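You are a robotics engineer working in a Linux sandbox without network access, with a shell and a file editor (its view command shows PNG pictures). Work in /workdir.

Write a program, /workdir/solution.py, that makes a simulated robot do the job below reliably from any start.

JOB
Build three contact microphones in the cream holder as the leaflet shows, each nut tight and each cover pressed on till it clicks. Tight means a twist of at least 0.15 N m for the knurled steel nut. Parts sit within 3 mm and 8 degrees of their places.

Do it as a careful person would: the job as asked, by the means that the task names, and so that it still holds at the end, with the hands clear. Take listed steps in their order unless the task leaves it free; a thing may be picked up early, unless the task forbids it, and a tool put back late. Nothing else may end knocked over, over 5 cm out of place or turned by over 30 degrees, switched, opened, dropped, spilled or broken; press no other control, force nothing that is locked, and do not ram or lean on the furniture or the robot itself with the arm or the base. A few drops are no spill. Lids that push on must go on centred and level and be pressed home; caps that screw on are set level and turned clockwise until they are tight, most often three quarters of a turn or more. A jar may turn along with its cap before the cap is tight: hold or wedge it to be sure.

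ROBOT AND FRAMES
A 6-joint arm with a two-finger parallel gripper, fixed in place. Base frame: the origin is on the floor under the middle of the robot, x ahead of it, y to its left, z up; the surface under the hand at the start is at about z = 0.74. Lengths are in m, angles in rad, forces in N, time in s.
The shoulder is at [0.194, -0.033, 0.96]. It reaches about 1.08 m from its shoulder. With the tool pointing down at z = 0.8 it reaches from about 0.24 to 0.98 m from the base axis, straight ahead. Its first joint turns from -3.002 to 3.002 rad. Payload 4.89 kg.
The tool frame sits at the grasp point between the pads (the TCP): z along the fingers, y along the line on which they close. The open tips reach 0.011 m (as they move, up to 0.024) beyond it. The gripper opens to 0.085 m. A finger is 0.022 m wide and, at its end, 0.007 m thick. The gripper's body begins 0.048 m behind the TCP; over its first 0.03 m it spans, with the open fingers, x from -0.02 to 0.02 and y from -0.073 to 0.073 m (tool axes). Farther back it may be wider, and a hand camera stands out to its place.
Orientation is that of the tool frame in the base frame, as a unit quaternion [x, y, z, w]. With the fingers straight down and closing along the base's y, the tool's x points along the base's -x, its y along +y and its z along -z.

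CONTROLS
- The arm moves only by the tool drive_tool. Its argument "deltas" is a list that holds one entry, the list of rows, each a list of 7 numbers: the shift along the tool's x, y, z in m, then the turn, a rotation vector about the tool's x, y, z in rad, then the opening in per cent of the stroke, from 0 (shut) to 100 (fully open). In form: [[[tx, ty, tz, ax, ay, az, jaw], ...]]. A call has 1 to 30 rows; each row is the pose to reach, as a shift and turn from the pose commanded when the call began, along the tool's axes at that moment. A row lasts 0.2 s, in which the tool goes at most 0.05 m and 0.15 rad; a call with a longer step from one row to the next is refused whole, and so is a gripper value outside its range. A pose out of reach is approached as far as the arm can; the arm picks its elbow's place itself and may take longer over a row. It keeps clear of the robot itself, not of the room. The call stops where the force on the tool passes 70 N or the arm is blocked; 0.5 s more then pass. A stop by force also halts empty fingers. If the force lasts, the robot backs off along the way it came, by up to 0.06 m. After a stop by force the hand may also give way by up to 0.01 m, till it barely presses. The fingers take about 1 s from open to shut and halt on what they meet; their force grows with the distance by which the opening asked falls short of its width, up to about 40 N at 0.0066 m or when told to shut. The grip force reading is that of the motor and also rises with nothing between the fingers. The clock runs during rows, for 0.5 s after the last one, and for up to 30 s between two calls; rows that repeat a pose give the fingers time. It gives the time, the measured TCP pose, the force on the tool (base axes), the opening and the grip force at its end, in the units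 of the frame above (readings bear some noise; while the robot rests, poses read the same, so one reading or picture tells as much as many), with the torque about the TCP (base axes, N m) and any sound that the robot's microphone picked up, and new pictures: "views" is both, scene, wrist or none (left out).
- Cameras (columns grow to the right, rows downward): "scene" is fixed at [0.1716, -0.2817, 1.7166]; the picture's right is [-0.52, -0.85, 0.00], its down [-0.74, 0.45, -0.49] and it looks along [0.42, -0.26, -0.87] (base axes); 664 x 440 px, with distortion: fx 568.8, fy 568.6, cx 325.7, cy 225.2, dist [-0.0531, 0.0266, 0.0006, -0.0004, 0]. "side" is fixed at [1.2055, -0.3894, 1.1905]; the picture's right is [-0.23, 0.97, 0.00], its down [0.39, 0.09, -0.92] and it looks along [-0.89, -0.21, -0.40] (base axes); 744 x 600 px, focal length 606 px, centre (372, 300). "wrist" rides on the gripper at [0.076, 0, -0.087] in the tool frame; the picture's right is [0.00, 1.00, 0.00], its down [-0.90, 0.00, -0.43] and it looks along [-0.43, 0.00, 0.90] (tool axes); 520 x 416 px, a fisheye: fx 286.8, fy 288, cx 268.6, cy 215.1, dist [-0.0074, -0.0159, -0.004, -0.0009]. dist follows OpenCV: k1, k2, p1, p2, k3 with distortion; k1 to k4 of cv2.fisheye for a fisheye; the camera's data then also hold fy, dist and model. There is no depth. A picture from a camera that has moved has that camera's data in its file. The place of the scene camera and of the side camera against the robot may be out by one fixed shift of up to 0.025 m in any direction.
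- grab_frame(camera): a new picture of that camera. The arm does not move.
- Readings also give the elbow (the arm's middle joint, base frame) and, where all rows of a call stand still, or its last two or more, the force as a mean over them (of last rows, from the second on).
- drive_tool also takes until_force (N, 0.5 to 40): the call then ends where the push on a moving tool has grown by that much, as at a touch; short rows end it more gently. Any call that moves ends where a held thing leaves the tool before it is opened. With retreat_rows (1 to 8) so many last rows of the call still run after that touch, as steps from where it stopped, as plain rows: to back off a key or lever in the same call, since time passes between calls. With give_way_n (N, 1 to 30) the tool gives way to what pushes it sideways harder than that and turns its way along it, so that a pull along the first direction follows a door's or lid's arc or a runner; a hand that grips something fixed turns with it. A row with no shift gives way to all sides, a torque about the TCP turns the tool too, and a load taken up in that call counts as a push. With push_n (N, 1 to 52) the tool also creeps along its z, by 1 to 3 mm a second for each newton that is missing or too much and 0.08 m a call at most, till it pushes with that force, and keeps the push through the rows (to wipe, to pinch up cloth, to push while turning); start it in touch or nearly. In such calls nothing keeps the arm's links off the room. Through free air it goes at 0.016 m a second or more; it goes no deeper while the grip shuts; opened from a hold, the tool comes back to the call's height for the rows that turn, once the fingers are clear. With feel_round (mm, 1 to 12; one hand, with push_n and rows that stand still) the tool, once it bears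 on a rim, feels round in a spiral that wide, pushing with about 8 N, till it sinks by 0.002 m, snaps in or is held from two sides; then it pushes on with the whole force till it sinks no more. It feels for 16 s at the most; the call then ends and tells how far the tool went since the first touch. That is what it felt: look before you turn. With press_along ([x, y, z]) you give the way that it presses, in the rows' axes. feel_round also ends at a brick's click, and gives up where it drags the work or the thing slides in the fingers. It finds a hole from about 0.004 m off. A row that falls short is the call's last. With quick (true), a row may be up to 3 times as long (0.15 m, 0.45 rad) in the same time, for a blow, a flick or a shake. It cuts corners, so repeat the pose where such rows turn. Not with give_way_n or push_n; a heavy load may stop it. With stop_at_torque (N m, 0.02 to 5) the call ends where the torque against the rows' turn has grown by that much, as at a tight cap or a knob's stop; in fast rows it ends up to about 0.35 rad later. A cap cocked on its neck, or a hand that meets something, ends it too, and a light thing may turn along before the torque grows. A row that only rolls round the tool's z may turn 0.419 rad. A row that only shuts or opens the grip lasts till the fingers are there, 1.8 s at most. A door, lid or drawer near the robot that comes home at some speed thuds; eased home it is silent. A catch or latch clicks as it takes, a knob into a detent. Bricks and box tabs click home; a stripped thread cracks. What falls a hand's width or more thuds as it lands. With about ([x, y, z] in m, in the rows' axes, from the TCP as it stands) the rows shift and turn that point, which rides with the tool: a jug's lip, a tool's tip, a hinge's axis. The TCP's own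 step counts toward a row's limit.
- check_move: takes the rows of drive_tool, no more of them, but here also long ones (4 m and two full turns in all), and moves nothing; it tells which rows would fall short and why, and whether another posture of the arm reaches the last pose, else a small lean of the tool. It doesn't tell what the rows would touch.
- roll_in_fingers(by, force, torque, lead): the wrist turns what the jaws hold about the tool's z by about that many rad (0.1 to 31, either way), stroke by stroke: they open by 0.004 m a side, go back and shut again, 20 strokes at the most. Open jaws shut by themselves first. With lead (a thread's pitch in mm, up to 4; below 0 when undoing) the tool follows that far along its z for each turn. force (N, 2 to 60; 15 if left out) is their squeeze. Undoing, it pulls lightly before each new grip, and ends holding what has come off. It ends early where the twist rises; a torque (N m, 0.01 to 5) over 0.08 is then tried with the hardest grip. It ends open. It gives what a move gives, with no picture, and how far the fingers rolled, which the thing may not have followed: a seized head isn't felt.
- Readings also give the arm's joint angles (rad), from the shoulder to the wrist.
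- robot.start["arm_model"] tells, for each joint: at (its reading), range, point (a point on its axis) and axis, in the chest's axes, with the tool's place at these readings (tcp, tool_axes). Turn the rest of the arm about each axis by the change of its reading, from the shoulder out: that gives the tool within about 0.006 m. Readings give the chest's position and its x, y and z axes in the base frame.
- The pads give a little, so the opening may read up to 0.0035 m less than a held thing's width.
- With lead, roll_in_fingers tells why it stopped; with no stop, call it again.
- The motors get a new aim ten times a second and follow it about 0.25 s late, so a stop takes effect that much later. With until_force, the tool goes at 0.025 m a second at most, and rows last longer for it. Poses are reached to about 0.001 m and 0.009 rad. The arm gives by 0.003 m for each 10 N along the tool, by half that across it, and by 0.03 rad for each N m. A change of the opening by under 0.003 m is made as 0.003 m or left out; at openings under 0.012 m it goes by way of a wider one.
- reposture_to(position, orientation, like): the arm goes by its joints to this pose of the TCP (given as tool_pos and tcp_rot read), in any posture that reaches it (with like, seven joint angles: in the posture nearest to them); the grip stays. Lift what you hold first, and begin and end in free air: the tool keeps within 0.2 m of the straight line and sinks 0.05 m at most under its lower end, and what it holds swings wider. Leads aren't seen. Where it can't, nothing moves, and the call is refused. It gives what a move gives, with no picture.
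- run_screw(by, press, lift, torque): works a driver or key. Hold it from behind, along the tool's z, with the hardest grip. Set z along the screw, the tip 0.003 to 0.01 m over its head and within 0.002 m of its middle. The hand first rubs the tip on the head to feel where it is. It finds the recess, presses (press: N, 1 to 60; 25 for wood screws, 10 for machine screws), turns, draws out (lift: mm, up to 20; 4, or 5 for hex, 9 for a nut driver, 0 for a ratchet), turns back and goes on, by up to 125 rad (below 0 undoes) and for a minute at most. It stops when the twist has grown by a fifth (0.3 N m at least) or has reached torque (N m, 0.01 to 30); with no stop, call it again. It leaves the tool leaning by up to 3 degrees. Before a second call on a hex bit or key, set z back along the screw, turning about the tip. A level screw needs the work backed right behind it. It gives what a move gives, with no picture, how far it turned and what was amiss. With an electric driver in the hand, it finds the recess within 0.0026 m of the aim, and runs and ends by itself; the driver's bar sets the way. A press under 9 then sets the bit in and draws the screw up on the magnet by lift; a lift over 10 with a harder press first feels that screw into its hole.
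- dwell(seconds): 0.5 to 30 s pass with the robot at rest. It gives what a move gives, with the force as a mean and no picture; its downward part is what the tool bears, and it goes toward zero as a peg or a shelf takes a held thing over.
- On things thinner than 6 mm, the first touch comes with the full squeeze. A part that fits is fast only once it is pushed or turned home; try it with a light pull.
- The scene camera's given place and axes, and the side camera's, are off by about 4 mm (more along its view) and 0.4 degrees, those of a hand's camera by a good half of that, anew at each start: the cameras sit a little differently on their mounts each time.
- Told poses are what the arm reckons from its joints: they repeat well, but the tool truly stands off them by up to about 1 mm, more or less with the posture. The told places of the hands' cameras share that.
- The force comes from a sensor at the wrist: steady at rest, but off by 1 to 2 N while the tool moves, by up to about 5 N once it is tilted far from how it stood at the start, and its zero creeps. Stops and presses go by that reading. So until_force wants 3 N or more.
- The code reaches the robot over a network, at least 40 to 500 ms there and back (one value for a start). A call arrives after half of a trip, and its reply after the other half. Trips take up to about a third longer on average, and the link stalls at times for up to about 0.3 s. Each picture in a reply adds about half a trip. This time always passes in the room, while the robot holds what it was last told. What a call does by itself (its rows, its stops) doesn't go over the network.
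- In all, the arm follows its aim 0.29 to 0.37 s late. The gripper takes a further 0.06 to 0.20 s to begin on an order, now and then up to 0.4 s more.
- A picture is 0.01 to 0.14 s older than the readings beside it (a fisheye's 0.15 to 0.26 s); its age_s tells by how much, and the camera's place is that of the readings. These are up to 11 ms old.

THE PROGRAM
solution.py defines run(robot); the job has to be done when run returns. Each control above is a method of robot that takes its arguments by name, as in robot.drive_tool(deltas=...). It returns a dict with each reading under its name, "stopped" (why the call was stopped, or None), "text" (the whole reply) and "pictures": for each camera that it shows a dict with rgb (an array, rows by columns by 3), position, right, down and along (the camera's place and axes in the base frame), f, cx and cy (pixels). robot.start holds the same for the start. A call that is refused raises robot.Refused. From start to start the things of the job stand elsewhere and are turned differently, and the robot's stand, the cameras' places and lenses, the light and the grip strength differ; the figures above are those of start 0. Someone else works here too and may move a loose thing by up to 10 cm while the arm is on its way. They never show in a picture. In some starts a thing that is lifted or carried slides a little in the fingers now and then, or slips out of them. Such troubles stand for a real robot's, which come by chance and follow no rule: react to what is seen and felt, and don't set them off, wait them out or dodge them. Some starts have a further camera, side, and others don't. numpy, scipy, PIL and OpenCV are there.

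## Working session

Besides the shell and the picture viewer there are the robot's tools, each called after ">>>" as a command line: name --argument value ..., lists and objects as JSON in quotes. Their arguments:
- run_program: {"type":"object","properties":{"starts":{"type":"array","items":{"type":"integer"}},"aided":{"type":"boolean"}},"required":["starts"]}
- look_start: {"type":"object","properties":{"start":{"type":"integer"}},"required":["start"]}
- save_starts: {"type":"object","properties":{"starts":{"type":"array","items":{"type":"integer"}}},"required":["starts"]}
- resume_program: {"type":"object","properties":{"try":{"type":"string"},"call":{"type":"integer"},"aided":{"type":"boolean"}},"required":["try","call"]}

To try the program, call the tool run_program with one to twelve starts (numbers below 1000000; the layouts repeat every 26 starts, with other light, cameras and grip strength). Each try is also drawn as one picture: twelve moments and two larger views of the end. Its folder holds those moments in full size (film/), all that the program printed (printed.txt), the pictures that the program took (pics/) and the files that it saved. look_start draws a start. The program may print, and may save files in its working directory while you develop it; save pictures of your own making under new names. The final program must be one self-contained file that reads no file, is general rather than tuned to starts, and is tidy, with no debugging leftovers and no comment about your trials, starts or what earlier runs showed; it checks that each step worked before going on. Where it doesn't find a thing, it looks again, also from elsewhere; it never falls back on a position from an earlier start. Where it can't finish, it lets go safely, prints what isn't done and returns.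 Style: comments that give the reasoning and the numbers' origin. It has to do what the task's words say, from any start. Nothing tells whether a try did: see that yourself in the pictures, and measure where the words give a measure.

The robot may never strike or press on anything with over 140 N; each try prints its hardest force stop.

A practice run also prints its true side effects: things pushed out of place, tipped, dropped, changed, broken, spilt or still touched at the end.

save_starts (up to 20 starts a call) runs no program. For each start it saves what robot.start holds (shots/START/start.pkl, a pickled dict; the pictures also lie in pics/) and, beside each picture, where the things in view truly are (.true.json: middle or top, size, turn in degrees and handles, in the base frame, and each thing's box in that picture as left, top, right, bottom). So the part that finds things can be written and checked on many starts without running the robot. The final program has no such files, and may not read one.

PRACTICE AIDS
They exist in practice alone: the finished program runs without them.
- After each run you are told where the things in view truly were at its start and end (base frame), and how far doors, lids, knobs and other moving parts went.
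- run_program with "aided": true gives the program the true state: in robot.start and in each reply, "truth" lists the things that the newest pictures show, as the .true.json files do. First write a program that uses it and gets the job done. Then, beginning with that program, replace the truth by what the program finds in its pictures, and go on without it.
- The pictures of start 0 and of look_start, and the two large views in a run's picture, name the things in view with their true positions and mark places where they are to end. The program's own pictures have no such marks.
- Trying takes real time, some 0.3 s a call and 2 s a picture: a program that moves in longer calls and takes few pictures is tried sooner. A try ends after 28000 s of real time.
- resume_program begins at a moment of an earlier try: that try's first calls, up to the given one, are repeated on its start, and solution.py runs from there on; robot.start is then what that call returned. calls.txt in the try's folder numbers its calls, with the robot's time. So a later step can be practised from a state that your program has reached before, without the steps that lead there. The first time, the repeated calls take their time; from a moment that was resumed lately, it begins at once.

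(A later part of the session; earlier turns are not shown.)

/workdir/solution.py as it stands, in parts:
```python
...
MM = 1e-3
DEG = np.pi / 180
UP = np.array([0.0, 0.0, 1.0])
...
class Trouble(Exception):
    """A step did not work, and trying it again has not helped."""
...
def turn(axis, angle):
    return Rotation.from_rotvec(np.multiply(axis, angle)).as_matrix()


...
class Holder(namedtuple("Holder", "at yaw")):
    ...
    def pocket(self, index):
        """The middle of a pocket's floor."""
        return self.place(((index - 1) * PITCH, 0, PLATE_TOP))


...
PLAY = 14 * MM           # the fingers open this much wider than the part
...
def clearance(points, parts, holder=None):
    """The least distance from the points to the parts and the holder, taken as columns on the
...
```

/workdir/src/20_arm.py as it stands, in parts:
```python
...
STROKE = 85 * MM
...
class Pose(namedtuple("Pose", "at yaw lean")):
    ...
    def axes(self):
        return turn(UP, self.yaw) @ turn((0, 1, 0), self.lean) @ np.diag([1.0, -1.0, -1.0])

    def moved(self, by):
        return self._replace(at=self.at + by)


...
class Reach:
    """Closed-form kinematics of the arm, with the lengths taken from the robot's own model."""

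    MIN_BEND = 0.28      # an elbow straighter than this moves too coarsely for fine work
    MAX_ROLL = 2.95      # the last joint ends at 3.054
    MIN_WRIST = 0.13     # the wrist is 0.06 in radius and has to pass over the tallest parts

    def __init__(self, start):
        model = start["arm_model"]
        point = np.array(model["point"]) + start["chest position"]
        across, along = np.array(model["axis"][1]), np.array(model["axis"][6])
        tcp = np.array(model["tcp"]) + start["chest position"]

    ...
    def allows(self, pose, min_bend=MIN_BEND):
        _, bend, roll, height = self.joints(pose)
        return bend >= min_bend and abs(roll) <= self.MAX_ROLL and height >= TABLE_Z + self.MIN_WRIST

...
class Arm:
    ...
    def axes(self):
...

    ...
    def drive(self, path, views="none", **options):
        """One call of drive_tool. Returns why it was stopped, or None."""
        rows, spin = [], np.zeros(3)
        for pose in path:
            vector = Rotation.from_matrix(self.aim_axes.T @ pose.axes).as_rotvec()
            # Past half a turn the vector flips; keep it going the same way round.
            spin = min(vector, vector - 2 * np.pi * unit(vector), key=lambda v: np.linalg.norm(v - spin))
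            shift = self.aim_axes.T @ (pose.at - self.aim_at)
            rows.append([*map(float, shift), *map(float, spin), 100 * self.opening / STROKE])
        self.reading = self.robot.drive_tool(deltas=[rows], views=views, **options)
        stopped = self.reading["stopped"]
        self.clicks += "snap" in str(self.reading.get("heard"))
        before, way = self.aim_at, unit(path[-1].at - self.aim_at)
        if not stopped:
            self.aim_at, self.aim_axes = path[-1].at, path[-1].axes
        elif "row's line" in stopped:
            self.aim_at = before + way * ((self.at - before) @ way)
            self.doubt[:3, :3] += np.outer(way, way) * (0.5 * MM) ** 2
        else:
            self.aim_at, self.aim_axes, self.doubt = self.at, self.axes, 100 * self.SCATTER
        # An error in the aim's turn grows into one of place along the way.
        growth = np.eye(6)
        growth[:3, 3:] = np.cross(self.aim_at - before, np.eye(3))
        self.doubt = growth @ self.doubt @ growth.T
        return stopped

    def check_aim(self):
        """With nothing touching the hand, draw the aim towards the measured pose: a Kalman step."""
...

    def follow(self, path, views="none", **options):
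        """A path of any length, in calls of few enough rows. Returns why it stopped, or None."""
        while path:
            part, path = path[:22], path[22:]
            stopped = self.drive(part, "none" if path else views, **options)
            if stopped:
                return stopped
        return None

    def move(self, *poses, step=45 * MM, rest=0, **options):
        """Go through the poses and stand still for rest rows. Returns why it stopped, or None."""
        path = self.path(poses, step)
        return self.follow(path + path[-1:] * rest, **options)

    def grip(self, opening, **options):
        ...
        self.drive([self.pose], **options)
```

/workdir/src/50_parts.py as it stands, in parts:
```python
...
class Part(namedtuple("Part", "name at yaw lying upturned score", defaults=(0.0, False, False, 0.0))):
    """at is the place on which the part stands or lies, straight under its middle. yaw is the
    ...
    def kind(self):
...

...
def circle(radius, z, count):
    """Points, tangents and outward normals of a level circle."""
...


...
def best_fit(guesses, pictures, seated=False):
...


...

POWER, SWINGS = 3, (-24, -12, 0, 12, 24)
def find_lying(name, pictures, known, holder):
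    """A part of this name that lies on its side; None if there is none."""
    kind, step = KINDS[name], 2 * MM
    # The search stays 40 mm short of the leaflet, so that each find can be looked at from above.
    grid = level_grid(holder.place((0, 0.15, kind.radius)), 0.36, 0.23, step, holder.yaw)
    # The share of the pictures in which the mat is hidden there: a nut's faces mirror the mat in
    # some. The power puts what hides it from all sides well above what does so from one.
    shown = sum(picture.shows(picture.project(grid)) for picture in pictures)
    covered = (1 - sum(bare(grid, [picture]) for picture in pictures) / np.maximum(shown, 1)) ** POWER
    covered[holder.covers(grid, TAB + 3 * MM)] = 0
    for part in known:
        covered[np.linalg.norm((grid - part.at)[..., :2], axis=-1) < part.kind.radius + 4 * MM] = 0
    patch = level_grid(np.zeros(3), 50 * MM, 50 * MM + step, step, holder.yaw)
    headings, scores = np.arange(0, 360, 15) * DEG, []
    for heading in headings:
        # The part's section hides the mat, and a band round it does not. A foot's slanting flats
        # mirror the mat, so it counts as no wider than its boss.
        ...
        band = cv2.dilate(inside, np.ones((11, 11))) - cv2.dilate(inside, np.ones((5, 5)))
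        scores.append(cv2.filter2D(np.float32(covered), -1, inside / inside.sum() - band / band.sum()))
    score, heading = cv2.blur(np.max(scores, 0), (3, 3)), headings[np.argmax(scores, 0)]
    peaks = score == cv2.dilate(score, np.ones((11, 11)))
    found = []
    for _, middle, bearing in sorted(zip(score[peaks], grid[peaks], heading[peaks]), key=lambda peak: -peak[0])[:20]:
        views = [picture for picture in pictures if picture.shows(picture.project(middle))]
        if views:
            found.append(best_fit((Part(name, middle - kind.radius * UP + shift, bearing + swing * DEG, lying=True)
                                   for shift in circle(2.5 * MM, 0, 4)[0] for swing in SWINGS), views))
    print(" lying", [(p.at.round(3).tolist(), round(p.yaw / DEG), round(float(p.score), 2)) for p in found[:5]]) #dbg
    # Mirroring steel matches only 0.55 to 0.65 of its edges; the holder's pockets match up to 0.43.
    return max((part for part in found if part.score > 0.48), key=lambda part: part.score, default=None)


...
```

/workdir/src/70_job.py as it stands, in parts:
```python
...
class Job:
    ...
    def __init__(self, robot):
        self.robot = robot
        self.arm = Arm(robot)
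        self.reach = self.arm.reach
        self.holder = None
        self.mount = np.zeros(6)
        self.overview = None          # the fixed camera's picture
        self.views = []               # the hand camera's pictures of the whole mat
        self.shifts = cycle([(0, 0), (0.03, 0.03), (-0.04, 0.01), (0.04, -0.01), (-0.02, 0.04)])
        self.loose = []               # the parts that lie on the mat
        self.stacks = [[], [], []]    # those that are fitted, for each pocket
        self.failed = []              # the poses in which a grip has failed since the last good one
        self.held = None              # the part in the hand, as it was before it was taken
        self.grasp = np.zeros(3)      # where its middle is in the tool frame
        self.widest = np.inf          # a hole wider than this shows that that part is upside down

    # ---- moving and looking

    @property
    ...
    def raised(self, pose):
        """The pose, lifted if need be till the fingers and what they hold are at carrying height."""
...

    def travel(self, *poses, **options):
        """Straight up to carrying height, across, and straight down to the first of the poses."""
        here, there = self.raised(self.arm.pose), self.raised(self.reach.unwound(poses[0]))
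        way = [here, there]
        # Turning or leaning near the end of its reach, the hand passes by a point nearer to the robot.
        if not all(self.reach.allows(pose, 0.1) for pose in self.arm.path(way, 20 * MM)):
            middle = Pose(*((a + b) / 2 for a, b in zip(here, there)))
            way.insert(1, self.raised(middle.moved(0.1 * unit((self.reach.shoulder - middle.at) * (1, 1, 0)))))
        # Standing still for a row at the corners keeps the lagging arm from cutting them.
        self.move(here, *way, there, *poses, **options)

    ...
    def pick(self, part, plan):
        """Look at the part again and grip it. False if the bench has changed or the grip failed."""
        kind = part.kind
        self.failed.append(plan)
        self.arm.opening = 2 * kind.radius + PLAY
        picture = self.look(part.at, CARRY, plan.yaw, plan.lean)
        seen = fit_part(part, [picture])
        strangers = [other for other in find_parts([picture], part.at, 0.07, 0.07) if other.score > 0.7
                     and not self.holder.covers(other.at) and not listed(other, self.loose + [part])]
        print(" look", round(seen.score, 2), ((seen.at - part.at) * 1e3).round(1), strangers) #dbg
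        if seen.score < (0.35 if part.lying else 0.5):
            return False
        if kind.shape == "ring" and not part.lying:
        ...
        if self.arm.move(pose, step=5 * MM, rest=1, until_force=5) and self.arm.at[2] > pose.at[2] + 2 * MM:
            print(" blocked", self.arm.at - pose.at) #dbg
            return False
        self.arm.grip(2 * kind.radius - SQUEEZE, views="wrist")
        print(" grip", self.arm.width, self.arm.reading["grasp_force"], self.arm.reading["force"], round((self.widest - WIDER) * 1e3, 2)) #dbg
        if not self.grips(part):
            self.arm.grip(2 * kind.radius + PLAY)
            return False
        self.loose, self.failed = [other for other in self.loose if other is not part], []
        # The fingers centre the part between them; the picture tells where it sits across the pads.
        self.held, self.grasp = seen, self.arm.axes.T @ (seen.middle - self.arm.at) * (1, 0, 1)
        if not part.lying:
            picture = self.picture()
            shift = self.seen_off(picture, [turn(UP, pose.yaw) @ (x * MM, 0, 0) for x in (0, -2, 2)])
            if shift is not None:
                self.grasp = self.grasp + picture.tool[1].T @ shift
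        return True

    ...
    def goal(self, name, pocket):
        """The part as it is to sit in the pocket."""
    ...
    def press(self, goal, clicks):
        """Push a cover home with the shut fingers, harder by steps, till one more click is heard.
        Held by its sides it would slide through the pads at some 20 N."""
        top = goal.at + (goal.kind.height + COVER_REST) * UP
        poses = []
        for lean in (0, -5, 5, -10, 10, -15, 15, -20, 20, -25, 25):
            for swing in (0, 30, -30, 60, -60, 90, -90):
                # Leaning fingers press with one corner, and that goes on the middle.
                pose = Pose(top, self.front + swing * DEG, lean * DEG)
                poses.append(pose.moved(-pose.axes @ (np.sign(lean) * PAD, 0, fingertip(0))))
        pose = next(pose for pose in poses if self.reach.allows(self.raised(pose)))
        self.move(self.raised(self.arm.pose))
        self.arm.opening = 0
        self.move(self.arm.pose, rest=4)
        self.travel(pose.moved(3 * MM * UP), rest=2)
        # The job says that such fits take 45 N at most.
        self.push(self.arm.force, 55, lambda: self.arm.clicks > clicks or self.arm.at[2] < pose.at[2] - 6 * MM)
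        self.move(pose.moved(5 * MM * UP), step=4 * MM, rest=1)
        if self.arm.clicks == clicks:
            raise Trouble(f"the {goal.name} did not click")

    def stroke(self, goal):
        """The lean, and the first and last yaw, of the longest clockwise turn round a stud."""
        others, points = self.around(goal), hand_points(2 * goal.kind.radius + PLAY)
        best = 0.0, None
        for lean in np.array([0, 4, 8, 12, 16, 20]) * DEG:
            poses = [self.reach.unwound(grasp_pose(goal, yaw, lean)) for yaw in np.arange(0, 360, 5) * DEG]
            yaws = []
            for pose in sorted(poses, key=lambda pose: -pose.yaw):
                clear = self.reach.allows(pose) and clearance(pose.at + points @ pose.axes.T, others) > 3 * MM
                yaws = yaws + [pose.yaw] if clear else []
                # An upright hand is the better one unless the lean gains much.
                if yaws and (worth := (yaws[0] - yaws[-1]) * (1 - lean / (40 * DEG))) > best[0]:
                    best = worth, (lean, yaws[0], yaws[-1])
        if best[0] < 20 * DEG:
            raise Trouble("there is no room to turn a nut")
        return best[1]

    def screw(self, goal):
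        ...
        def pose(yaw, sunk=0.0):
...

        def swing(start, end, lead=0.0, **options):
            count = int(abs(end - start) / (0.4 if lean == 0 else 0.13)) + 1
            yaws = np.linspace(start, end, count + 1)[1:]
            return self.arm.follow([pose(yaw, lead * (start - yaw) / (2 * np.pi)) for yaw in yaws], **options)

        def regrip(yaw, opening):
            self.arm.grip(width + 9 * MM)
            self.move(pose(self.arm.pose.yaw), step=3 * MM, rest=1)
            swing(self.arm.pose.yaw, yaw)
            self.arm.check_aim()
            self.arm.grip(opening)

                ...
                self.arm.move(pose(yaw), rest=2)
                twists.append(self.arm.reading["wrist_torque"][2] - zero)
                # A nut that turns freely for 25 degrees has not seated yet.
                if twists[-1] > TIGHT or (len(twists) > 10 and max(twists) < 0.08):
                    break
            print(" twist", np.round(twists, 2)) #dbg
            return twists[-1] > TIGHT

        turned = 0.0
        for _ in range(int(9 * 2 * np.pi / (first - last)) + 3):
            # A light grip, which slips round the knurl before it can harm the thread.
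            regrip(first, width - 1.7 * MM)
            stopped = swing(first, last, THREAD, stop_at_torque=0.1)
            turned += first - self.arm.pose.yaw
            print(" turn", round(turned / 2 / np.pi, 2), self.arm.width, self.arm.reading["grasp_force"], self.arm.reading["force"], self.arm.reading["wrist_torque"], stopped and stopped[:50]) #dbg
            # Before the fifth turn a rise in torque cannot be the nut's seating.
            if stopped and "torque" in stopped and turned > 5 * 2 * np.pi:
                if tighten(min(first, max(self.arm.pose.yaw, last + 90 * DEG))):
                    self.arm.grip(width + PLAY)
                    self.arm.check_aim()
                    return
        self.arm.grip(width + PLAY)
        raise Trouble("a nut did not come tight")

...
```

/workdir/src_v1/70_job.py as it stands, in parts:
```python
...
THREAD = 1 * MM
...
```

View /workdir/tmp/a.png

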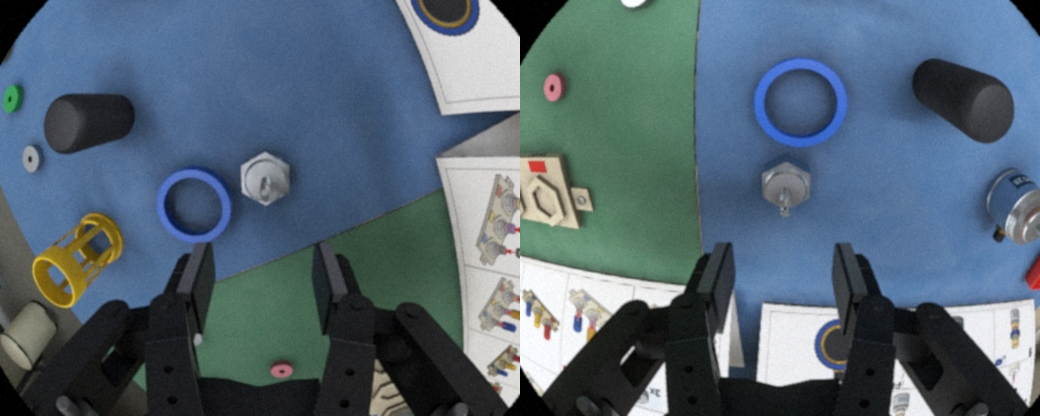

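```bash
cd /workdir && cp -r src src_v2 && python3 - <<'E'
def sub(p,*pairs):
    s=open(p).read()
    for a,b in pairs:
        assert s.count(a)==1,(p,a,s.count(a))
        s=s.replace(a,b)
    open(p,'w').write(s)
sub('src/50_parts.py',
 ("POWER, SWINGS = 3, (-24, -12, 0, 12, 24)\n",""),
 ("** POWER","** 4"),
 ("""            found.append(best_fit((Part(name, middle - kind.radius * UP + shift, bearing + swing * DEG, lying=True)
                                   for shift in circle(2.5 * MM, 0, 4)[0] for swing in SWINGS), views))
""","""            guesses = [Part(name, middle - kind.radius * UP + shift, bearing + swing * DEG, lying=True)
                       for shift in circle(2.5 * MM, 0, 4)[0] for swing in range(-24, 25, 12)]
            found.append(best_fit(guesses, views))
"""))
sub('src/20_arm.py',
 ("""        stopped = self.reading["stopped"]
""","""        stopped = self.reading["stopped"]
        if not stopped and "out of reach" in self.reading["text"]:
            stopped = "a pose is out of reach"
"""))
sub('src/70_job.py',
 ("# the poses in which a grip has failed since the last good one","# the poses in which a grip has failed"),
 ("""        self.loose, self.failed = [other for other in self.loose if other is not part], []
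""","""        self.failed.pop()
        self.loose = [other for other in self.loose if other is not part]
"""),
 ("""        self.failed.append(plan)
""","""        self.failed.append(plan)        # till the grip has proved good
"""),
 ("""        pose = next(pose for pose in poses if self.reach.allows(self.raised(pose)))
""","""        pose = next((pose for pose in poses if self.reach.allows(self.raised(pose))), None)
        if not pose:
            raise Trouble(f"the top of the {goal.name} is out of reach")
"""),
 ("""                clear = self.reach.allows(pose) and clearance(pose.at + points @ pose.axes.T, others) > 3 * MM
""","""                clear = (self.reach.allows(pose) and self.reach.allows(self.raised(pose), Reach.PASSING_BEND)
                         and clearance(pose.at + points @ pose.axes.T, others) > 3 * MM)
"""),
 ("self.reach.allows(pose, 0.1) for pose in","self.reach.allows(pose, Reach.PASSING_BEND) for pose in"),
 ("""        def swing(start, end, lead=0.0, **options):
            count = int(abs(end - start) / (0.4 if lean == 0 else 0.13)) + 1
            yaws = np.linspace(start, end, count + 1)[1:]
            return self.arm.follow([pose(yaw, lead * (start - yaw) / (2 * np.pi)) for yaw in yaws], **options)
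""","""        def arc(start, end, lead=0.0):
            \"\"\"Poses round the stud, one row apart, that sink by lead in a turn.\"\"\"
            yaws = np.linspace(start, end, int(abs(end - start) / (0.13 if lean else 0.39)) + 2)[1:]
            return [pose(yaw, lead * (start - yaw) / (2 * np.pi)) for yaw in yaws]
"""),
 ("""            swing(self.arm.pose.yaw, yaw)
            self.arm.check_aim()
""","""            self.move(*arc(self.arm.pose.yaw, yaw))
"""),
 ("""        turned = 0.0
""","""        # Only the stroke itself is known to be clear and in reach, so the hand enters it from above.
        if abs(self.arm.pose.lean - lean) > DEG or not last <= self.arm.pose.yaw <= first:
            self.travel(pose(first).moved(20 * MM * UP), rest=1)
        turned = 0.0
"""),
 ("stopped = swing(first, last, THREAD, stop_at_torque=0.1)","stopped = self.arm.move(*arc(first, last, THREAD), stop_at_torque=0.1)"),
 ("""        self.arm.grip(width + PLAY)
        raise Trouble("a nut did not come tight")""","""        raise Trouble("a nut did not come tight")"""),
 ("""        self.held = None
        self.move(self.raised(self.arm.pose))
        self.arm.opening = STROKE
""","""        self.held = None
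        # The fingers let go before they rise, or they might draw a stack out of its pocket.
        self.arm.grip(self.arm.width + 9 * MM)
        self.move(self.raised(self.arm.pose))
        self.arm.opening = STROKE
"""))
sub('src/20_arm.py',
 ("""    MAX_ROLL = 2.95 ""","""    PASSING_BEND = 0.1   # enough for a pose that the hand only passes through
    MAX_ROLL = 2.95 """),
 ('''    def follow(self, path, views="none", **options):
        """A path of any length, in calls of few enough rows. Returns why it stopped, or None."""
        while path:
            part, path = path[:22], path[22:]
            stopped = self.drive(part, "none" if path else views, **options)
            if stopped:
                return stopped
        return None

    def move(self, *poses, step=45 * MM, rest=0, **options):
        """Go through the poses and stand still for rest rows. Returns why it stopped, or None."""
        path = self.path(poses, step)
        return self.follow(path + path[-1:] * rest, **options)
''','''    def move(self, *poses, step=45 * MM, rest=0, views="none", **options):
        """Go through the poses and stand still for rest rows. Returns why it stopped, or None."""
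        path, stopped = self.path(poses, step), None
        path += path[-1:] * rest
        while path and not stopped:
            # A call may have 30 rows; 22 keep its leaning rows within half a turn.
            part, path = path[:22], path[22:]
            stopped = self.drive(part, "none" if path else views, **options)
        return stopped
'''))
E
grep -n "follow" src/*.py; cat build.sh; ./build.sh dev/harness.py; python3 -m pyflakes solution.py 2>&1 | head; awk 'length>112 && !/#dbg/' src/*.py | wc -l
```

```text
#!/bin/sh
# usage: build.sh [extra dev files appended]
cd /workdir
cat src/*.py > dev/core.py
cat src/*.py "$@" > solution.py
python3 -m py_compile solution.py && wc -l solution.py
1509 solution.py
python3.13: No module named pyflakes
12
```

>>> run_program --starts '[10,29,6,7,9,11,12,13,17,21,22,23]' --aided true

```text
start 10: the program ran to its end; ended at 1255 s after 491 calls; force stops 0; side effects: none; picture: runs/018_start10/film.png
truly, at the start (base frame, m): microphone foot middle [0.737, -0.612, 0.764], turned -58.0 degrees; pink piezo washer middle [0.573, -0.638, 0.744], turned 30.0 degrees; brass weight middle [0.388, -0.724, 0.745], turned 44.0 degrees; microphone foot middle [0.341, -0.667, 0.764], turned 8.0 degrees; pink piezo washer middle [0.406, -0.653, 0.744], turned -151.0 degrees; purple weight middle [0.66, -0.68, 0.745], turned -174.0 degrees; microphone foot middle [0.726, -0.815, 0.764], turned 37.0 degrees; pink piezo washer middle [0.339, -0.838, 0.744], turned 28.0 degrees; black weight middle [0.579, -0.539, 0.745], turned -64.0 degrees; knurled steel nut middle [0.598, -0.722, 0.744], turned -171.0 degrees; red microphone cover middle [0.297, -0.536, 0.759], turned -169.0 degrees; knurled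 steel nut middle [0.476, -0.681, 0.744], turned -50.0 degrees; yellow microphone cover middle [0.395, -0.579, 0.759], turned 17.0 degrees; knurled steel nut middle [0.547, -0.7, 0.744], turned -20.0 degrees; blue microphone cover middle [0.508, -0.557, 0.759], turned -137.0 degrees
truly, at the end (base frame, m): microphone foot middle [0.58, -0.801, 0.774], turned -122.0 degrees; pink piezo washer middle [0.436, -0.801, 0.776], turned 28.0 degrees; brass weight middle [0.58, -0.802, 0.785], turned 67.0 degrees; microphone foot middle [0.507, -0.801, 0.774], turned 118.0 degrees; pink piezo washer middle [0.507, -0.802, 0.776], turned -122.0 degrees; purple weight middle [0.508, -0.801, 0.785], turned -143.0 degrees; microphone foot middle [0.435, -0.801, 0.774], turned 178.0 degrees; pink piezo washer middle [0.58, -0.801, 0.776], turned 71.0 degrees; black weight middle [0.435, -0.801, 0.785], turned 100.0 degrees; knurled steel nut middle [0.579, -0.801, 0.794], turned -163.0 degrees; red microphone cover middle [0.579, -0.801, 0.785], turned -33.0 degrees; knurled steel nut middle [0.435, -0.801, 0.794], turned -89.0 degrees; yellow microphone cover middle [0.507, -0.801, 0.785], turned 107.0 degrees; knurled steel nut middle [0.507, -0.801, 0.794], turned -12.0 degrees; blue microphone cover middle [0.435, -0.801, 0.785], turned -152.0 degrees; yellow guard cage middle [0.825, -0.606, 0.779], turned -180.0 degrees
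['All three microphones are built.']

start 29: the program ran to its end; ended at 1224 s after 468 calls; force stops 0; side effects: none; picture: runs/018_start29/film.png
truly, at the start (base frame, m): microphone foot middle [0.526, -0.703, 0.764], turned -2.0 degrees; pink piezo washer middle [0.696, -0.637, 0.744], turned -10.0 degrees; brass weight middle [0.631, -0.726, 0.745], turned -9.0 degrees; microphone foot middle [0.592, -0.641, 0.764], turned 108.0 degrees; pink piezo washer middle [0.376, -0.709, 0.744], turned -179.0 degrees; purple weight middle [0.594, -0.527, 0.745], turned -93.0 degrees; microphone foot middle [0.426, -0.708, 0.764], turned -90.0 degrees; pink piezo washer middle [0.416, -0.587, 0.744], turned 86.0 degrees; black weight middle [0.609, -0.867, 0.745], turned 149.0 degrees; knurled steel nut middle [0.294, -0.548, 0.744], turned 47.0 degrees; red microphone cover middle [0.53, -0.577, 0.759], turned -138.0 degrees; knurled steel nut middle [0.323, -0.723, 0.744], turned 63.0 degrees; yellow microphone cover middle [0.463, -0.539, 0.759], turned -90.0 degrees; knurled steel nut middle [0.506, -0.647, 0.744], turned 34.0 degrees; blue microphone cover middle [0.382, -0.638, 0.759], turned -96.0 degrees; wooden tray middle [0.115, -0.686, 0.754], turned 180.0 degrees
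truly, at the end (base frame, m): microphone foot middle [0.507, -0.801, 0.774], turned -2.0 degrees; pink piezo washer middle [0.435, -0.801, 0.776], turned -28.0 degrees; brass weight middle [0.579, -0.8, 0.785], turned 1.0 degrees; microphone foot middle [0.436, -0.801, 0.774], turned 118.0 degrees; pink piezo washer middle [0.579, -0.8, 0.776], turned -136.0 degrees; purple weight middle [0.508, -0.801, 0.785], turned 1.0 degrees; microphone foot middle [0.579, -0.801, 0.774], turned -122.0 degrees; pink piezo washer middle [0.508, -0.801, 0.776], turned 163.0 degrees; black weight middle [0.436, -0.801, 0.785], turned 146.0 degrees; knurled steel nut middle [0.579, -0.801, 0.794], turned 146.0 degrees; red microphone cover middle [0.579, -0.801, 0.785], turned 131.0 degrees; knurled steel nut middle [0.507, -0.801, 0.794], turned 145.0 degrees; yellow microphone cover middle [0.507, -0.801, 0.785], turned 105.0 degrees; knurled steel nut middle [0.436, -0.801, 0.794], turned 16.0 degrees; blue microphone cover middle [0.436, -0.801, 0.785], turned -111.0 degrees; yellow guard cage middle [0.825, -0.606, 0.779], turned -180.0 degrees
['All three microphones are built.']

start 6: the program ran to its end; ended at 864 s after 321 calls; force stops 0; side effects: none; picture: runs/018_start6/film.png
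truly, at the start (base frame, m): microphone foot middle [0.624, -0.571, 0.764], turned 93.0 degrees; pink piezo washer middle [0.592, -0.69, 0.744], turned -87.0 degrees; brass weight middle [0.258, -0.645, 0.745], turned -67.0 degrees; microphone foot middle [0.645, -0.476, 0.764], turned -26.0 degrees; pink piezo washer middle [0.219, -0.5, 0.744], turned -129.0 degrees; purple weight middle [0.221, -0.699, 0.745], turned -148.0 degrees; microphone foot middle [0.532, -0.468, 0.764], turned -123.0 degrees; pink piezo washer middle [0.416, -0.609, 0.744], turned 164.0 degrees; black weight middle [0.292, -0.585, 0.745], turned 98.0 degrees; knurled steel nut middle [0.197, -0.607, 0.744], turned 45.0 degrees; red microphone cover middle [0.439, -0.553, 0.759], turned 155.0 degrees; knurled steel nut middle [0.351, -0.49, 0.744], turned 118.0 degrees; yellow microphone cover middle [0.359, -0.566, 0.759], turned -120.0 degrees; knurled steel nut middle [0.577, -0.735, 0.744], turned -75.0 degrees; blue microphone cover middle [0.437, -0.459, 0.759], turned -45.0 degrees; wooden tray middle [0.015, -0.586, 0.754], turned 180.0 degrees
truly, at the end (base frame, m): microphone foot middle [0.336, -0.701, 0.774], turned 58.0 degrees; pink piezo washer middle [0.336, -0.701, 0.776], turned -105.0 degrees; brass weight middle [0.48, -0.701, 0.785], turned 34.0 degrees; microphone foot middle [0.479, -0.701, 0.774], turned -122.0 degrees; pink piezo washer middle [0.479, -0.701, 0.776], turned -27.0 degrees; purple weight middle [0.407, -0.7, 0.785], turned -59.0 degrees; microphone foot middle [0.407, -0.701, 0.774], turned 178.0 degrees; pink piezo washer middle [0.407, -0.701, 0.776], turned 162.0 degrees; black weight middle [0.336, -0.701, 0.785], turned 111.0 degrees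; knurled steel nut middle [0.479, -0.701, 0.794], turned 56.0 degrees; red microphone cover middle [0.479, -0.701, 0.785], turned 155.0 degrees; knurled steel nut middle [0.336, -0.701, 0.794], turned 64.0 degrees; yellow microphone cover middle [0.407, -0.701, 0.785], turned -120.0 degrees; knurled steel nut middle [0.407, -0.701, 0.794], turned -70.0 degrees; blue microphone cover middle [0.336, -0.701, 0.785], turned -60.0 degrees; yellow guard cage middle [0.725, -0.506, 0.779], turned -180.0 degrees
['All three microphones are built.']

start 7: the program ran to its end; ended at 1068 s after 395 calls; force stops 0; side effects: none; picture: runs/018_start7/film.png
truly, at the start (base frame, m): microphone foot middle [0.698, -0.585, 0.764], turned 168.0 degrees; pink piezo washer middle [0.578, -0.642, 0.744], turned -99.0 degrees; brass weight middle [0.507, -0.679, 0.745], turned -179.0 degrees; microphone foot middle [0.582, -0.716, 0.764], turned -175.0 degrees; pink piezo washer middle [0.306, -0.597, 0.744], turned -66.0 degrees; purple weight middle [0.469, -0.736, 0.745], turned 114.0 degrees; microphone foot middle [0.694, -0.742, 0.764], turned -79.0 degrees; pink piezo washer middle [0.6, -0.583, 0.744], turned -70.0 degrees; black weight middle [0.69, -0.528, 0.745], turned -141.0 degrees; knurled steel nut middle [0.417, -0.706, 0.744], turned 131.0 degrees; red microphone cover middle [0.27, -0.758, 0.759], turned -146.0 degrees; knurled steel nut middle [0.432, -0.647, 0.744], turned -54.0 degrees; yellow microphone cover middle [0.338, -0.692, 0.759], turned 70.0 degrees; knurled steel nut middle [0.363, -0.56, 0.744], turned -35.0 degrees; blue microphone cover middle [0.441, -0.586, 0.759], turned -57.0 degrees
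truly, at the end (base frame, m): microphone foot middle [0.458, -0.801, 0.774], turned 118.0 degrees; pink piezo washer middle [0.386, -0.801, 0.776], turned -116.0 degrees; brass weight middle [0.53, -0.801, 0.785], turned -167.0 degrees; microphone foot middle [0.385, -0.801, 0.774], turned -122.0 degrees; pink piezo washer middle [0.529, -0.801, 0.776], turned 5.0 degrees; purple weight middle [0.457, -0.801, 0.785], turned 112.0 degrees; microphone foot middle [0.53, -0.801, 0.774], turned -122.0 degrees; pink piezo washer middle [0.458, -0.801, 0.776], turned -132.0 degrees; black weight middle [0.386, -0.801, 0.785], turned -158.0 degrees; knurled steel nut middle [0.458, -0.801, 0.794], turned 122.0 degrees; red microphone cover middle [0.53, -0.801, 0.785], turned -56.0 degrees; knurled steel nut middle [0.385, -0.801, 0.794], turned -75.0 degrees; yellow microphone cover middle [0.458, -0.801, 0.785], turned 70.0 degrees; knurled steel nut middle [0.53, -0.801, 0.794], turned 120.0 degrees; blue microphone cover middle [0.385, -0.801, 0.785], turned -12.0 degrees; yellow guard cage middle [0.775, -0.606, 0.779], turned -180.0 degrees
['All three microphones are built.']

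start 9: the program ran to its end; ended at 842 s after 337 calls; force stops 0; side effects: none; picture: runs/018_start9/film.png
truly, at the start (base frame, m): microphone foot middle [0.473, -0.47, 0.764], turned -173.0 degrees; pink piezo washer middle [0.444, -0.416, 0.744], turned -174.0 degrees; brass weight middle [0.307, -0.584, 0.745], turned 146.0 degrees; microphone foot middle [0.647, -0.608, 0.764], turned -47.0 degrees; pink piezo washer middle [0.69, -0.511, 0.744], turned -99.0 degrees; purple weight middle [0.394, -0.61, 0.745], turned -25.0 degrees; microphone foot middle [0.735, -0.56, 0.764], turned 2.0 degrees; pink piezo washer middle [0.498, -0.612, 0.744], turned 2.0 degrees; black weight middle [0.581, -0.592, 0.745], turned -172.0 degrees; knurled steel nut middle [0.375, -0.775, 0.744], turned -24.0 degrees; red microphone cover middle [0.541, -0.533, 0.759], turned -12.0 degrees; knurled steel nut middle [0.558, -0.446, 0.744], turned 155.0 degrees; yellow microphone cover middle [0.389, -0.526, 0.759], turned -62.0 degrees; knurled steel nut middle [0.689, -0.449, 0.744], turned -40.0 degrees; blue microphone cover middle [0.328, -0.493, 0.759], turned 65.0 degrees
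truly, at the end (base frame, m): microphone foot middle [0.579, -0.701, 0.774], turned -62.0 degrees; pink piezo washer middle [0.58, -0.701, 0.776], turned -146.0 degrees; brass weight middle [0.58, -0.701, 0.785], turned -125.0 degrees; microphone foot middle [0.507, -0.701, 0.774], turned -62.0 degrees; pink piezo washer middle [0.436, -0.701, 0.776], turned -132.0 degrees; purple weight middle [0.508, -0.701, 0.785], turned -26.0 degrees; microphone foot middle [0.435, -0.701, 0.774], turned -62.0 degrees; pink piezo washer middle [0.508, -0.701, 0.776], turned 0.0 degrees; black weight middle [0.435, -0.701, 0.785], turned 166.0 degrees; knurled steel nut middle [0.579, -0.701, 0.794], turned -13.0 degrees; red microphone cover middle [0.579, -0.701, 0.785], turned 3.0 degrees; knurled steel nut middle [0.435, -0.701, 0.794], turned -61.0 degrees; yellow microphone cover middle [0.507, -0.701, 0.785], turned -2.0 degrees; knurled steel nut middle [0.507, -0.701, 0.794], turned 136.0 degrees; blue microphone cover middle [0.435, -0.701, 0.785], turned 111.0 degrees; yellow guard cage middle [0.825, -0.506, 0.779], turned -180.0 degrees
['All three microphones are built.']

start 11: the program ran to its end; ended at 831 s after 339 calls; force stops 0; side effects: none; picture: runs/018_start11/film.png
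truly, at the start (base frame, m): microphone foot middle [0.689, -0.486, 0.764], turned -94.0 degrees; pink piezo washer middle [0.501, -0.438, 0.744], turned -90.0 degrees; brass weight middle [0.604, -0.465, 0.745], turned 34.0 degrees; microphone foot middle [0.688, -0.603, 0.764], turned 110.0 degrees; pink piezo washer middle [0.61, -0.522, 0.744], turned -111.0 degrees; purple weight middle [0.553, -0.503, 0.745], turned 79.0 degrees; microphone foot middle [0.626, -0.614, 0.764], turned 91.0 degrees; pink piezo washer middle [0.674, -0.693, 0.744], turned 10.0 degrees; black weight middle [0.373, -0.626, 0.745], turned 137.0 degrees; knurled steel nut middle [0.474, -0.563, 0.744], turned -137.0 degrees; red microphone cover middle [0.334, -0.46, 0.759], turned 104.0 degrees; knurled steel nut middle [0.319, -0.541, 0.744], turned -166.0 degrees; yellow microphone cover middle [0.407, -0.535, 0.759], turned 31.0 degrees; knurled steel nut middle [0.561, -0.599, 0.744], turned 51.0 degrees; blue microphone cover middle [0.321, -0.713, 0.759], turned -131.0 degrees; yellow guard cage middle [0.825, -0.506, 0.779], turned -180.0 degrees
truly, at the end (base frame, m): microphone foot middle [0.58, -0.701, 0.774], turned 178.0 degrees; pink piezo washer middle [0.508, -0.702, 0.776], turned -93.0 degrees; brass weight middle [0.579, -0.701, 0.785], turned 82.0 degrees; microphone foot middle [0.436, -0.701, 0.774], turned 58.0 degrees; pink piezo washer middle [0.435, -0.701, 0.776], turned -117.0 degrees; purple weight middle [0.508, -0.701, 0.785], turned 106.0 degrees; microphone foot middle [0.508, -0.701, 0.774], turned 118.0 degrees; pink piezo washer middle [0.579, -0.701, 0.776], turned -37.0 degrees; black weight middle [0.436, -0.701, 0.785], turned 131.0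 degrees; knurled steel nut middle [0.436, -0.701, 0.794], turned -156.0 degrees; red microphone cover middle [0.58, -0.701, 0.785], turned 179.0 degrees; knurled steel nut middle [0.58, -0.701, 0.794], turned -69.0 degrees; yellow microphone cover middle [0.508, -0.701, 0.785], turned 32.0 degrees; knurled steel nut middle [0.508, -0.701, 0.794], turned 60.0 degrees; blue microphone cover middle [0.436, -0.701, 0.785], turned -40.0 degrees; yellow guard cage middle [0.825, -0.506, 0.779], turned -180.0 degrees
['All three microphones are built.']

start 12: the program ran to its end; ended at 845 s after 347 calls; force stops 0; side effects: none; picture: runs/018_start12/film.png
truly, at the start (base frame, m): microphone foot middle [0.63, -0.599, 0.764], turned 91.0 degrees; pink piezo washer middle [0.209, -0.509, 0.744], turned 80.0 degrees; brass weight middle [0.244, -0.645, 0.745], turned 158.0 degrees; microphone foot middle [0.273, -0.528, 0.764], turned 33.0 degrees; pink piezo washer middle [0.568, -0.458, 0.744], turned 148.0 degrees; purple weight middle [0.351, -0.62, 0.745], turned 167.0 degrees; microphone foot middle [0.299, -0.601, 0.764], turned 113.0 degrees; pink piezo washer middle [0.281, -0.473, 0.744], turned -20.0 degrees; black weight middle [0.349, -0.507, 0.745], turned -32.0 degrees; knurled steel nut middle [0.369, -0.555, 0.744], turned 110.0 degrees; red microphone cover middle [0.365, -0.45, 0.759], turned 42.0 degrees; knurled steel nut middle [0.531, -0.573, 0.744], turned -65.0 degrees; yellow microphone cover middle [0.211, -0.574, 0.759], turned 169.0 degrees; knurled steel nut middle [0.423, -0.551, 0.744], turned 29.0 degrees; blue microphone cover middle [0.178, -0.418, 0.759], turned -175.0 degrees; yellow guard cage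 middle [0.725, -0.506, 0.779], turned -180.0 degrees
truly, at the end (base frame, m): microphone foot middle [0.336, -0.701, 0.774], turned -2.0 degrees; pink piezo washer middle [0.48, -0.701, 0.776], turned 154.0 degrees; brass weight middle [0.48, -0.701, 0.785], turned -113.0 degrees; microphone foot middle [0.48, -0.701, 0.774], turned 58.0 degrees; pink piezo washer middle [0.336, -0.701, 0.776], turned -33.0 degrees; purple weight middle [0.408, -0.701, 0.785], turned 151.0 degrees; microphone foot middle [0.407, -0.701, 0.774], turned 118.0 degrees; pink piezo washer middle [0.407, -0.701, 0.776], turned 41.0 degrees; black weight middle [0.335, -0.701, 0.785], turned -49.0 degrees; knurled steel nut middle [0.407, -0.701, 0.794], turned 114.0 degrees; red microphone cover middle [0.48, -0.701, 0.785], turned 69.0 degrees; knurled steel nut middle [0.48, -0.701, 0.794], turned -50.0 degrees; yellow microphone cover middle [0.407, -0.701, 0.785], turned 94.0 degrees; knurled steel nut middle [0.336, -0.701, 0.794], turned -11.0 degrees; blue microphone cover middle [0.336, -0.701, 0.785], turned 155.0 degrees; yellow guard cage middle [0.725, -0.506, 0.779], turned -180.0 degrees
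['All three microphones are built.']

start 13: the program ran to its end; ended at 853 s after 327 calls; force stops 0; side effects: none; picture: runs/018_start13/film.png
truly, at the start (base frame, m): microphone foot middle [0.53, -0.656, 0.764], turned 25.0 degrees; pink piezo washer middle [0.59, -0.634, 0.744], turned 102.0 degrees; brass weight middle [0.316, -0.587, 0.745], turned -126.0 degrees; microphone foot middle [0.436, -0.687, 0.764], turned 52.0 degrees; pink piezo washer middle [0.416, -0.547, 0.744], turned -56.0 degrees; purple weight middle [0.366, -0.591, 0.745], turned 83.0 degrees; microphone foot middle [0.615, -0.785, 0.764], turned -170.0 degrees; pink piezo washer middle [0.614, -0.696, 0.744], turned -149.0 degrees; black weight middle [0.371, -0.658, 0.745], turned 34.0 degrees; knurled steel nut middle [0.311, -0.648, 0.744], turned -65.0 degrees; red microphone cover middle [0.231, -0.688, 0.759], turned -117.0 degrees; knurled steel nut middle [0.243, -0.566, 0.744], turned 60.0 degrees; yellow microphone cover middle [0.316, -0.716, 0.759], turned 84.0 degrees; knurled steel nut middle [0.514, -0.579, 0.744], turned 74.0 degrees; blue microphone cover middle [0.218, -0.771, 0.759], turned 58.0 degrees; wooden tray middle [0.015, -0.686, 0.754], turned 180.0 degrees
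truly, at the end (base frame, m): microphone foot middle [0.336, -0.801, 0.774], turned -2.0 degrees; pink piezo washer middle [0.336, -0.801, 0.776], turned 84.0 degrees; brass weight middle [0.479, -0.801, 0.785], turned -40.0 degrees; microphone foot middle [0.408, -0.801, 0.774], turned 58.0 degrees; pink piezo washer middle [0.479, -0.801, 0.776], turned 151.0 degrees; purple weight middle [0.408, -0.801, 0.785], turned 19.0 degrees; microphone foot middle [0.48, -0.801, 0.774], turned 118.0 degrees; pink piezo washer middle [0.408, -0.801, 0.776], turned -151.0 degrees; black weight middle [0.336, -0.801, 0.785], turned 2.0 degrees; knurled steel nut middle [0.336, -0.801, 0.794], turned -90.0 degrees; red microphone cover middle [0.48, -0.801, 0.785], turned -26.0 degrees; knurled steel nut middle [0.48, -0.801, 0.794], turned -162.0 degrees; yellow microphone cover middle [0.408, -0.801, 0.785], turned 69.0 degrees; knurled steel nut middle [0.408, -0.801, 0.794], turned 142.0 degrees; blue microphone cover middle [0.336, -0.801, 0.785], turned 132.0 degrees; yellow guard cage middle [0.725, -0.606, 0.779], turned -180.0 degrees
['All three microphones are built.']

start 17: the program ran to its end; ended at 1014 s after 393 calls; force stops 0; side effects: none; picture: runs/018_start17/film.png
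truly, at the start (base frame, m): microphone foot middle [0.628, -0.677, 0.764], turned 123.0 degrees; pink piezo washer middle [0.472, -0.655, 0.744], turned -110.0 degrees; brass weight middle [0.643, -0.521, 0.745], turned -16.0 degrees; microphone foot middle [0.382, -0.565, 0.764], turned -160.0 degrees; pink piezo washer middle [0.459, -0.515, 0.744], turned -55.0 degrees; purple weight middle [0.697, -0.642, 0.745], turned 23.0 degrees; microphone foot middle [0.711, -0.771, 0.764], turned 148.0 degrees; pink piezo washer middle [0.681, -0.716, 0.744], turned 101.0 degrees; black weight middle [0.733, -0.517, 0.745], turned 153.0 degrees; knurled steel nut middle [0.519, -0.603, 0.744], turned 122.0 degrees; red microphone cover middle [0.345, -0.492, 0.759], turned 31.0 degrees; knurled steel nut middle [0.684, -0.597, 0.744], turned 174.0 degrees; yellow microphone cover middle [0.357, -0.639, 0.759], turned -157.0 degrees; knurled steel nut middle [0.57, -0.57, 0.744], turned -168.0 degrees; blue microphone cover middle [0.337, -0.714, 0.759], turned -157.0 degrees; wooden tray middle [0.115, -0.636, 0.754], turned 180.0 degrees
truly, at the end (base frame, m): microphone foot middle [0.58, -0.751, 0.774], turned 118.0 degrees; pink piezo washer middle [0.436, -0.751, 0.776], turned -127.0 degrees; brass weight middle [0.58, -0.751, 0.785], turned -121.0 degrees; microphone foot middle [0.507, -0.751, 0.774], turned 178.0 degrees; pink piezo washer middle [0.508, -0.751, 0.776], turned 154.0 degrees; purple weight middle [0.508, -0.751, 0.785], turned 20.0 degrees; microphone foot middle [0.435, -0.751, 0.774], turned 118.0 degrees; pink piezo washer middle [0.579, -0.751, 0.776], turned 113.0 degrees; black weight middle [0.436, -0.751, 0.785], turned 76.0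 degrees; knurled steel nut middle [0.435, -0.751, 0.794], turned 99.0 degrees; red microphone cover middle [0.58, -0.751, 0.785], turned 76.0 degrees; knurled steel nut middle [0.58, -0.751, 0.794], turned -163.0 degrees; yellow microphone cover middle [0.507, -0.751, 0.785], turned -67.0 degrees; knurled steel nut middle [0.507, -0.751, 0.794], turned -160.0 degrees; blue microphone cover middle [0.435, -0.751, 0.785], turned -80.0 degrees; yellow guard cage middle [0.825, -0.556, 0.779], turned -180.0 degrees
['All three microphones are built.']

start 21: the program ran to its end; ended at 1006 s after 394 calls; force stops 0; side effects: none; picture: runs/018_start21/film.png
truly, at the start (base frame, m): microphone foot middle [0.43, -0.663, 0.764], turned 91.0 degrees; pink piezo washer middle [0.342, -0.565, 0.744], turned -71.0 degrees; brass weight middle [0.371, -0.691, 0.745], turned -86.0 degrees; microphone foot middle [0.63, -0.585, 0.764], turned 20.0 degrees; pink piezo washer middle [0.699, -0.597, 0.744], turned -167.0 degrees; purple weight middle [0.294, -0.696, 0.745], turned 147.0 degrees; microphone foot middle [0.658, -0.713, 0.764], turned 111.0 degrees; pink piezo washer middle [0.261, -0.782, 0.744], turned 84.0 degrees; black weight middle [0.603, -0.716, 0.745], turned -101.0 degrees; knurled steel nut middle [0.656, -0.53, 0.744], turned -74.0 degrees; red microphone cover middle [0.251, -0.55, 0.759], turned 66.0 degrees; knurled steel nut middle [0.411, -0.573, 0.744], turned -177.0 degrees; yellow microphone cover middle [0.489, -0.62, 0.759], turned 140.0 degrees; knurled steel nut middle [0.546, -0.557, 0.744], turned -114.0 degrees; blue microphone cover middle [0.286, -0.635, 0.759], turned 162.0 degrees
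truly, at the end (base frame, m): microphone foot middle [0.385, -0.801, 0.774], turned 118.0 degrees; pink piezo washer middle [0.386, -0.801, 0.776], turned -13.0 degrees; brass weight middle [0.53, -0.801, 0.785], turned -87.0 degrees; microphone foot middle [0.53, -0.801, 0.774], turned -62.0 degrees; pink piezo washer middle [0.458, -0.801, 0.776], turned 130.0 degrees; purple weight middle [0.458, -0.801, 0.785], turned 175.0 degrees; microphone foot middle [0.457, -0.801, 0.774], turned 58.0 degrees; pink piezo washer middle [0.529, -0.801, 0.776], turned -174.0 degrees; black weight middle [0.386, -0.801, 0.785], turned -73.0 degrees; knurled steel nut middle [0.53, -0.801, 0.794], turned 119.0 degrees; red microphone cover middle [0.53, -0.801, 0.785], turned 171.0 degrees; knurled steel nut middle [0.385, -0.801, 0.794], turned -122.0 degrees; yellow microphone cover middle [0.457, -0.801, 0.785], turned 141.0 degrees; knurled steel nut middle [0.457, -0.801, 0.794], turned 99.0 degrees; blue microphone cover middle [0.385, -0.801, 0.785], turned -108.0 degrees; microphone leaflet middle [0.48, -0.967, 0.873], turned -173.0 degrees
['All three microphones are built.']

start 22: the program ran to its end; ended at 787 s after 317 calls; force stops 0; side effects: none; picture: runs/018_start22/film.png
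truly, at the start (base frame, m): microphone foot middle [0.638, -0.611, 0.764], turned -161.0 degrees; pink piezo washer middle [0.401, -0.684, 0.744], turned -121.0 degrees; brass weight middle [0.25, -0.738, 0.745], turned -108.0 degrees; microphone foot middle [0.455, -0.688, 0.764], turned 161.0 degrees; pink piezo washer middle [0.518, -0.7, 0.744], turned 89.0 degrees; purple weight middle [0.633, -0.801, 0.745], turned -59.0 degrees; microphone foot middle [0.57, -0.793, 0.764], turned 52.0 degrees; pink piezo washer middle [0.209, -0.657, 0.744], turned 30.0 degrees; black weight middle [0.637, -0.686, 0.745], turned 151.0 degrees; knurled steel nut middle [0.332, -0.654, 0.744], turned -28.0 degrees; red microphone cover middle [0.235, -0.585, 0.759], turned -79.0 degrees; knurled steel nut middle [0.371, -0.554, 0.744], turned 11.0 degrees; yellow microphone cover middle [0.529, -0.566, 0.759], turned 24.0 degrees; knurled steel nut middle [0.242, -0.79, 0.744], turned 0.0 degrees; blue microphone cover middle [0.459, -0.626, 0.759], turned -57.0 degrees; blue putty tin middle [-0.04, -0.876, 0.751], turned 180.0 degrees
truly, at the end (base frame, m): microphone foot middle [0.407, -0.801, 0.774], turned -122.0 degrees; pink piezo washer middle [0.408, -0.801, 0.776], turned -124.0 degrees; brass weight middle [0.479, -0.801, 0.785], turned -110.0 degrees; microphone foot middle [0.336, -0.801, 0.774], turned 178.0 degrees; pink piezo washer middle [0.336, -0.801, 0.776], turned 102.0 degrees; purple weight middle [0.408, -0.801, 0.785], turned -77.0 degrees; microphone foot middle [0.479, -0.801, 0.774], turned 58.0 degrees; pink piezo washer middle [0.479, -0.801, 0.776], turned 118.0 degrees; black weight middle [0.335, -0.801, 0.785], turned 104.0 degrees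; knurled steel nut middle [0.336, -0.801, 0.794], turned -32.0 degrees; red microphone cover middle [0.479, -0.801, 0.785], turned -19.0 degrees; knurled steel nut middle [0.407, -0.801, 0.794], turned 72.0 degrees; yellow microphone cover middle [0.407, -0.801, 0.785], turned -36.0 degrees; knurled steel nut middle [0.479, -0.801, 0.794], turned 61.0 degrees; blue microphone cover middle [0.336, -0.801, 0.785], turned -57.0 degrees; microphone leaflet middle [0.453, -0.971, 0.873], turned 175.0 degrees
['All three microphones are built.']

start 23: the program ran to its end; ended at 862 s after 331 calls; force stops 0; side effects: none; picture: runs/018_start23/film.png
truly, at the start (base frame, m): microphone foot middle [0.47, -0.649, 0.764], turned 97.0 degrees; pink piezo washer middle [0.548, -0.536, 0.744], turned 43.0 degrees; brass weight middle [0.447, -0.484, 0.745], turned 85.0 degrees; microphone foot middle [0.294, -0.534, 0.764], turned -93.0 degrees; pink piezo washer middle [0.512, -0.594, 0.744], turned -109.0 degrees; purple weight middle [0.1, -0.509, 0.745], turned 95.0 degrees; microphone foot middle [0.431, -0.585, 0.764], turned 124.0 degrees; pink piezo washer middle [0.371, -0.53, 0.744], turned -51.0 degrees; black weight middle [0.158, -0.687, 0.745], turned 29.0 degrees; knurled steel nut middle [0.282, -0.661, 0.744], turned 110.0 degrees; red microphone cover middle [0.181, -0.599, 0.759], turned 108.0 degrees; knurled steel nut middle [0.364, -0.618, 0.744], turned -80.0 degrees; yellow microphone cover middle [0.113, -0.565, 0.759], turned -86.0 degrees; knurled steel nut middle [0.338, -0.67, 0.744], turned -170.0 degrees; blue microphone cover middle [0.266, -0.608, 0.759], turned -103.0 degrees; yellow guard cage middle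 [0.625, -0.556, 0.779], turned -180.0 degrees
truly, at the end (base frame, m): microphone foot middle [0.235, -0.751, 0.774], turned 118.0 degrees; pink piezo washer middle [0.379, -0.751, 0.776], turned -7.0 degrees; brass weight middle [0.379, -0.751, 0.785], turned 118.0 degrees; microphone foot middle [0.379, -0.751, 0.774], turned 178.0 degrees; pink piezo washer middle [0.236, -0.751, 0.776], turned -111.0 degrees; purple weight middle [0.308, -0.751, 0.785], turned 88.0 degrees; microphone foot middle [0.307, -0.751, 0.774], turned 58.0 degrees; pink piezo washer middle [0.308, -0.751, 0.776], turned -117.0 degrees; black weight middle [0.236, -0.751, 0.785], turned 27.0 degrees; knurled steel nut middle [0.307, -0.751, 0.794], turned 101.0 degrees; red microphone cover middle [0.379, -0.751, 0.785], turned 137.0 degrees; knurled steel nut middle [0.235, -0.751, 0.794], turned -88.0 degrees; yellow microphone cover middle [0.307, -0.751, 0.785], turned -11.0 degrees; knurled steel nut middle [0.379, -0.751, 0.794], turned -158.0 degrees; blue microphone cover middle [0.235, -0.751, 0.785], turned -118.0 degrees; microphone leaflet middle [0.323, -0.92, 0.873], turned -172.0 degrees
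['All three microphones are built.']
```

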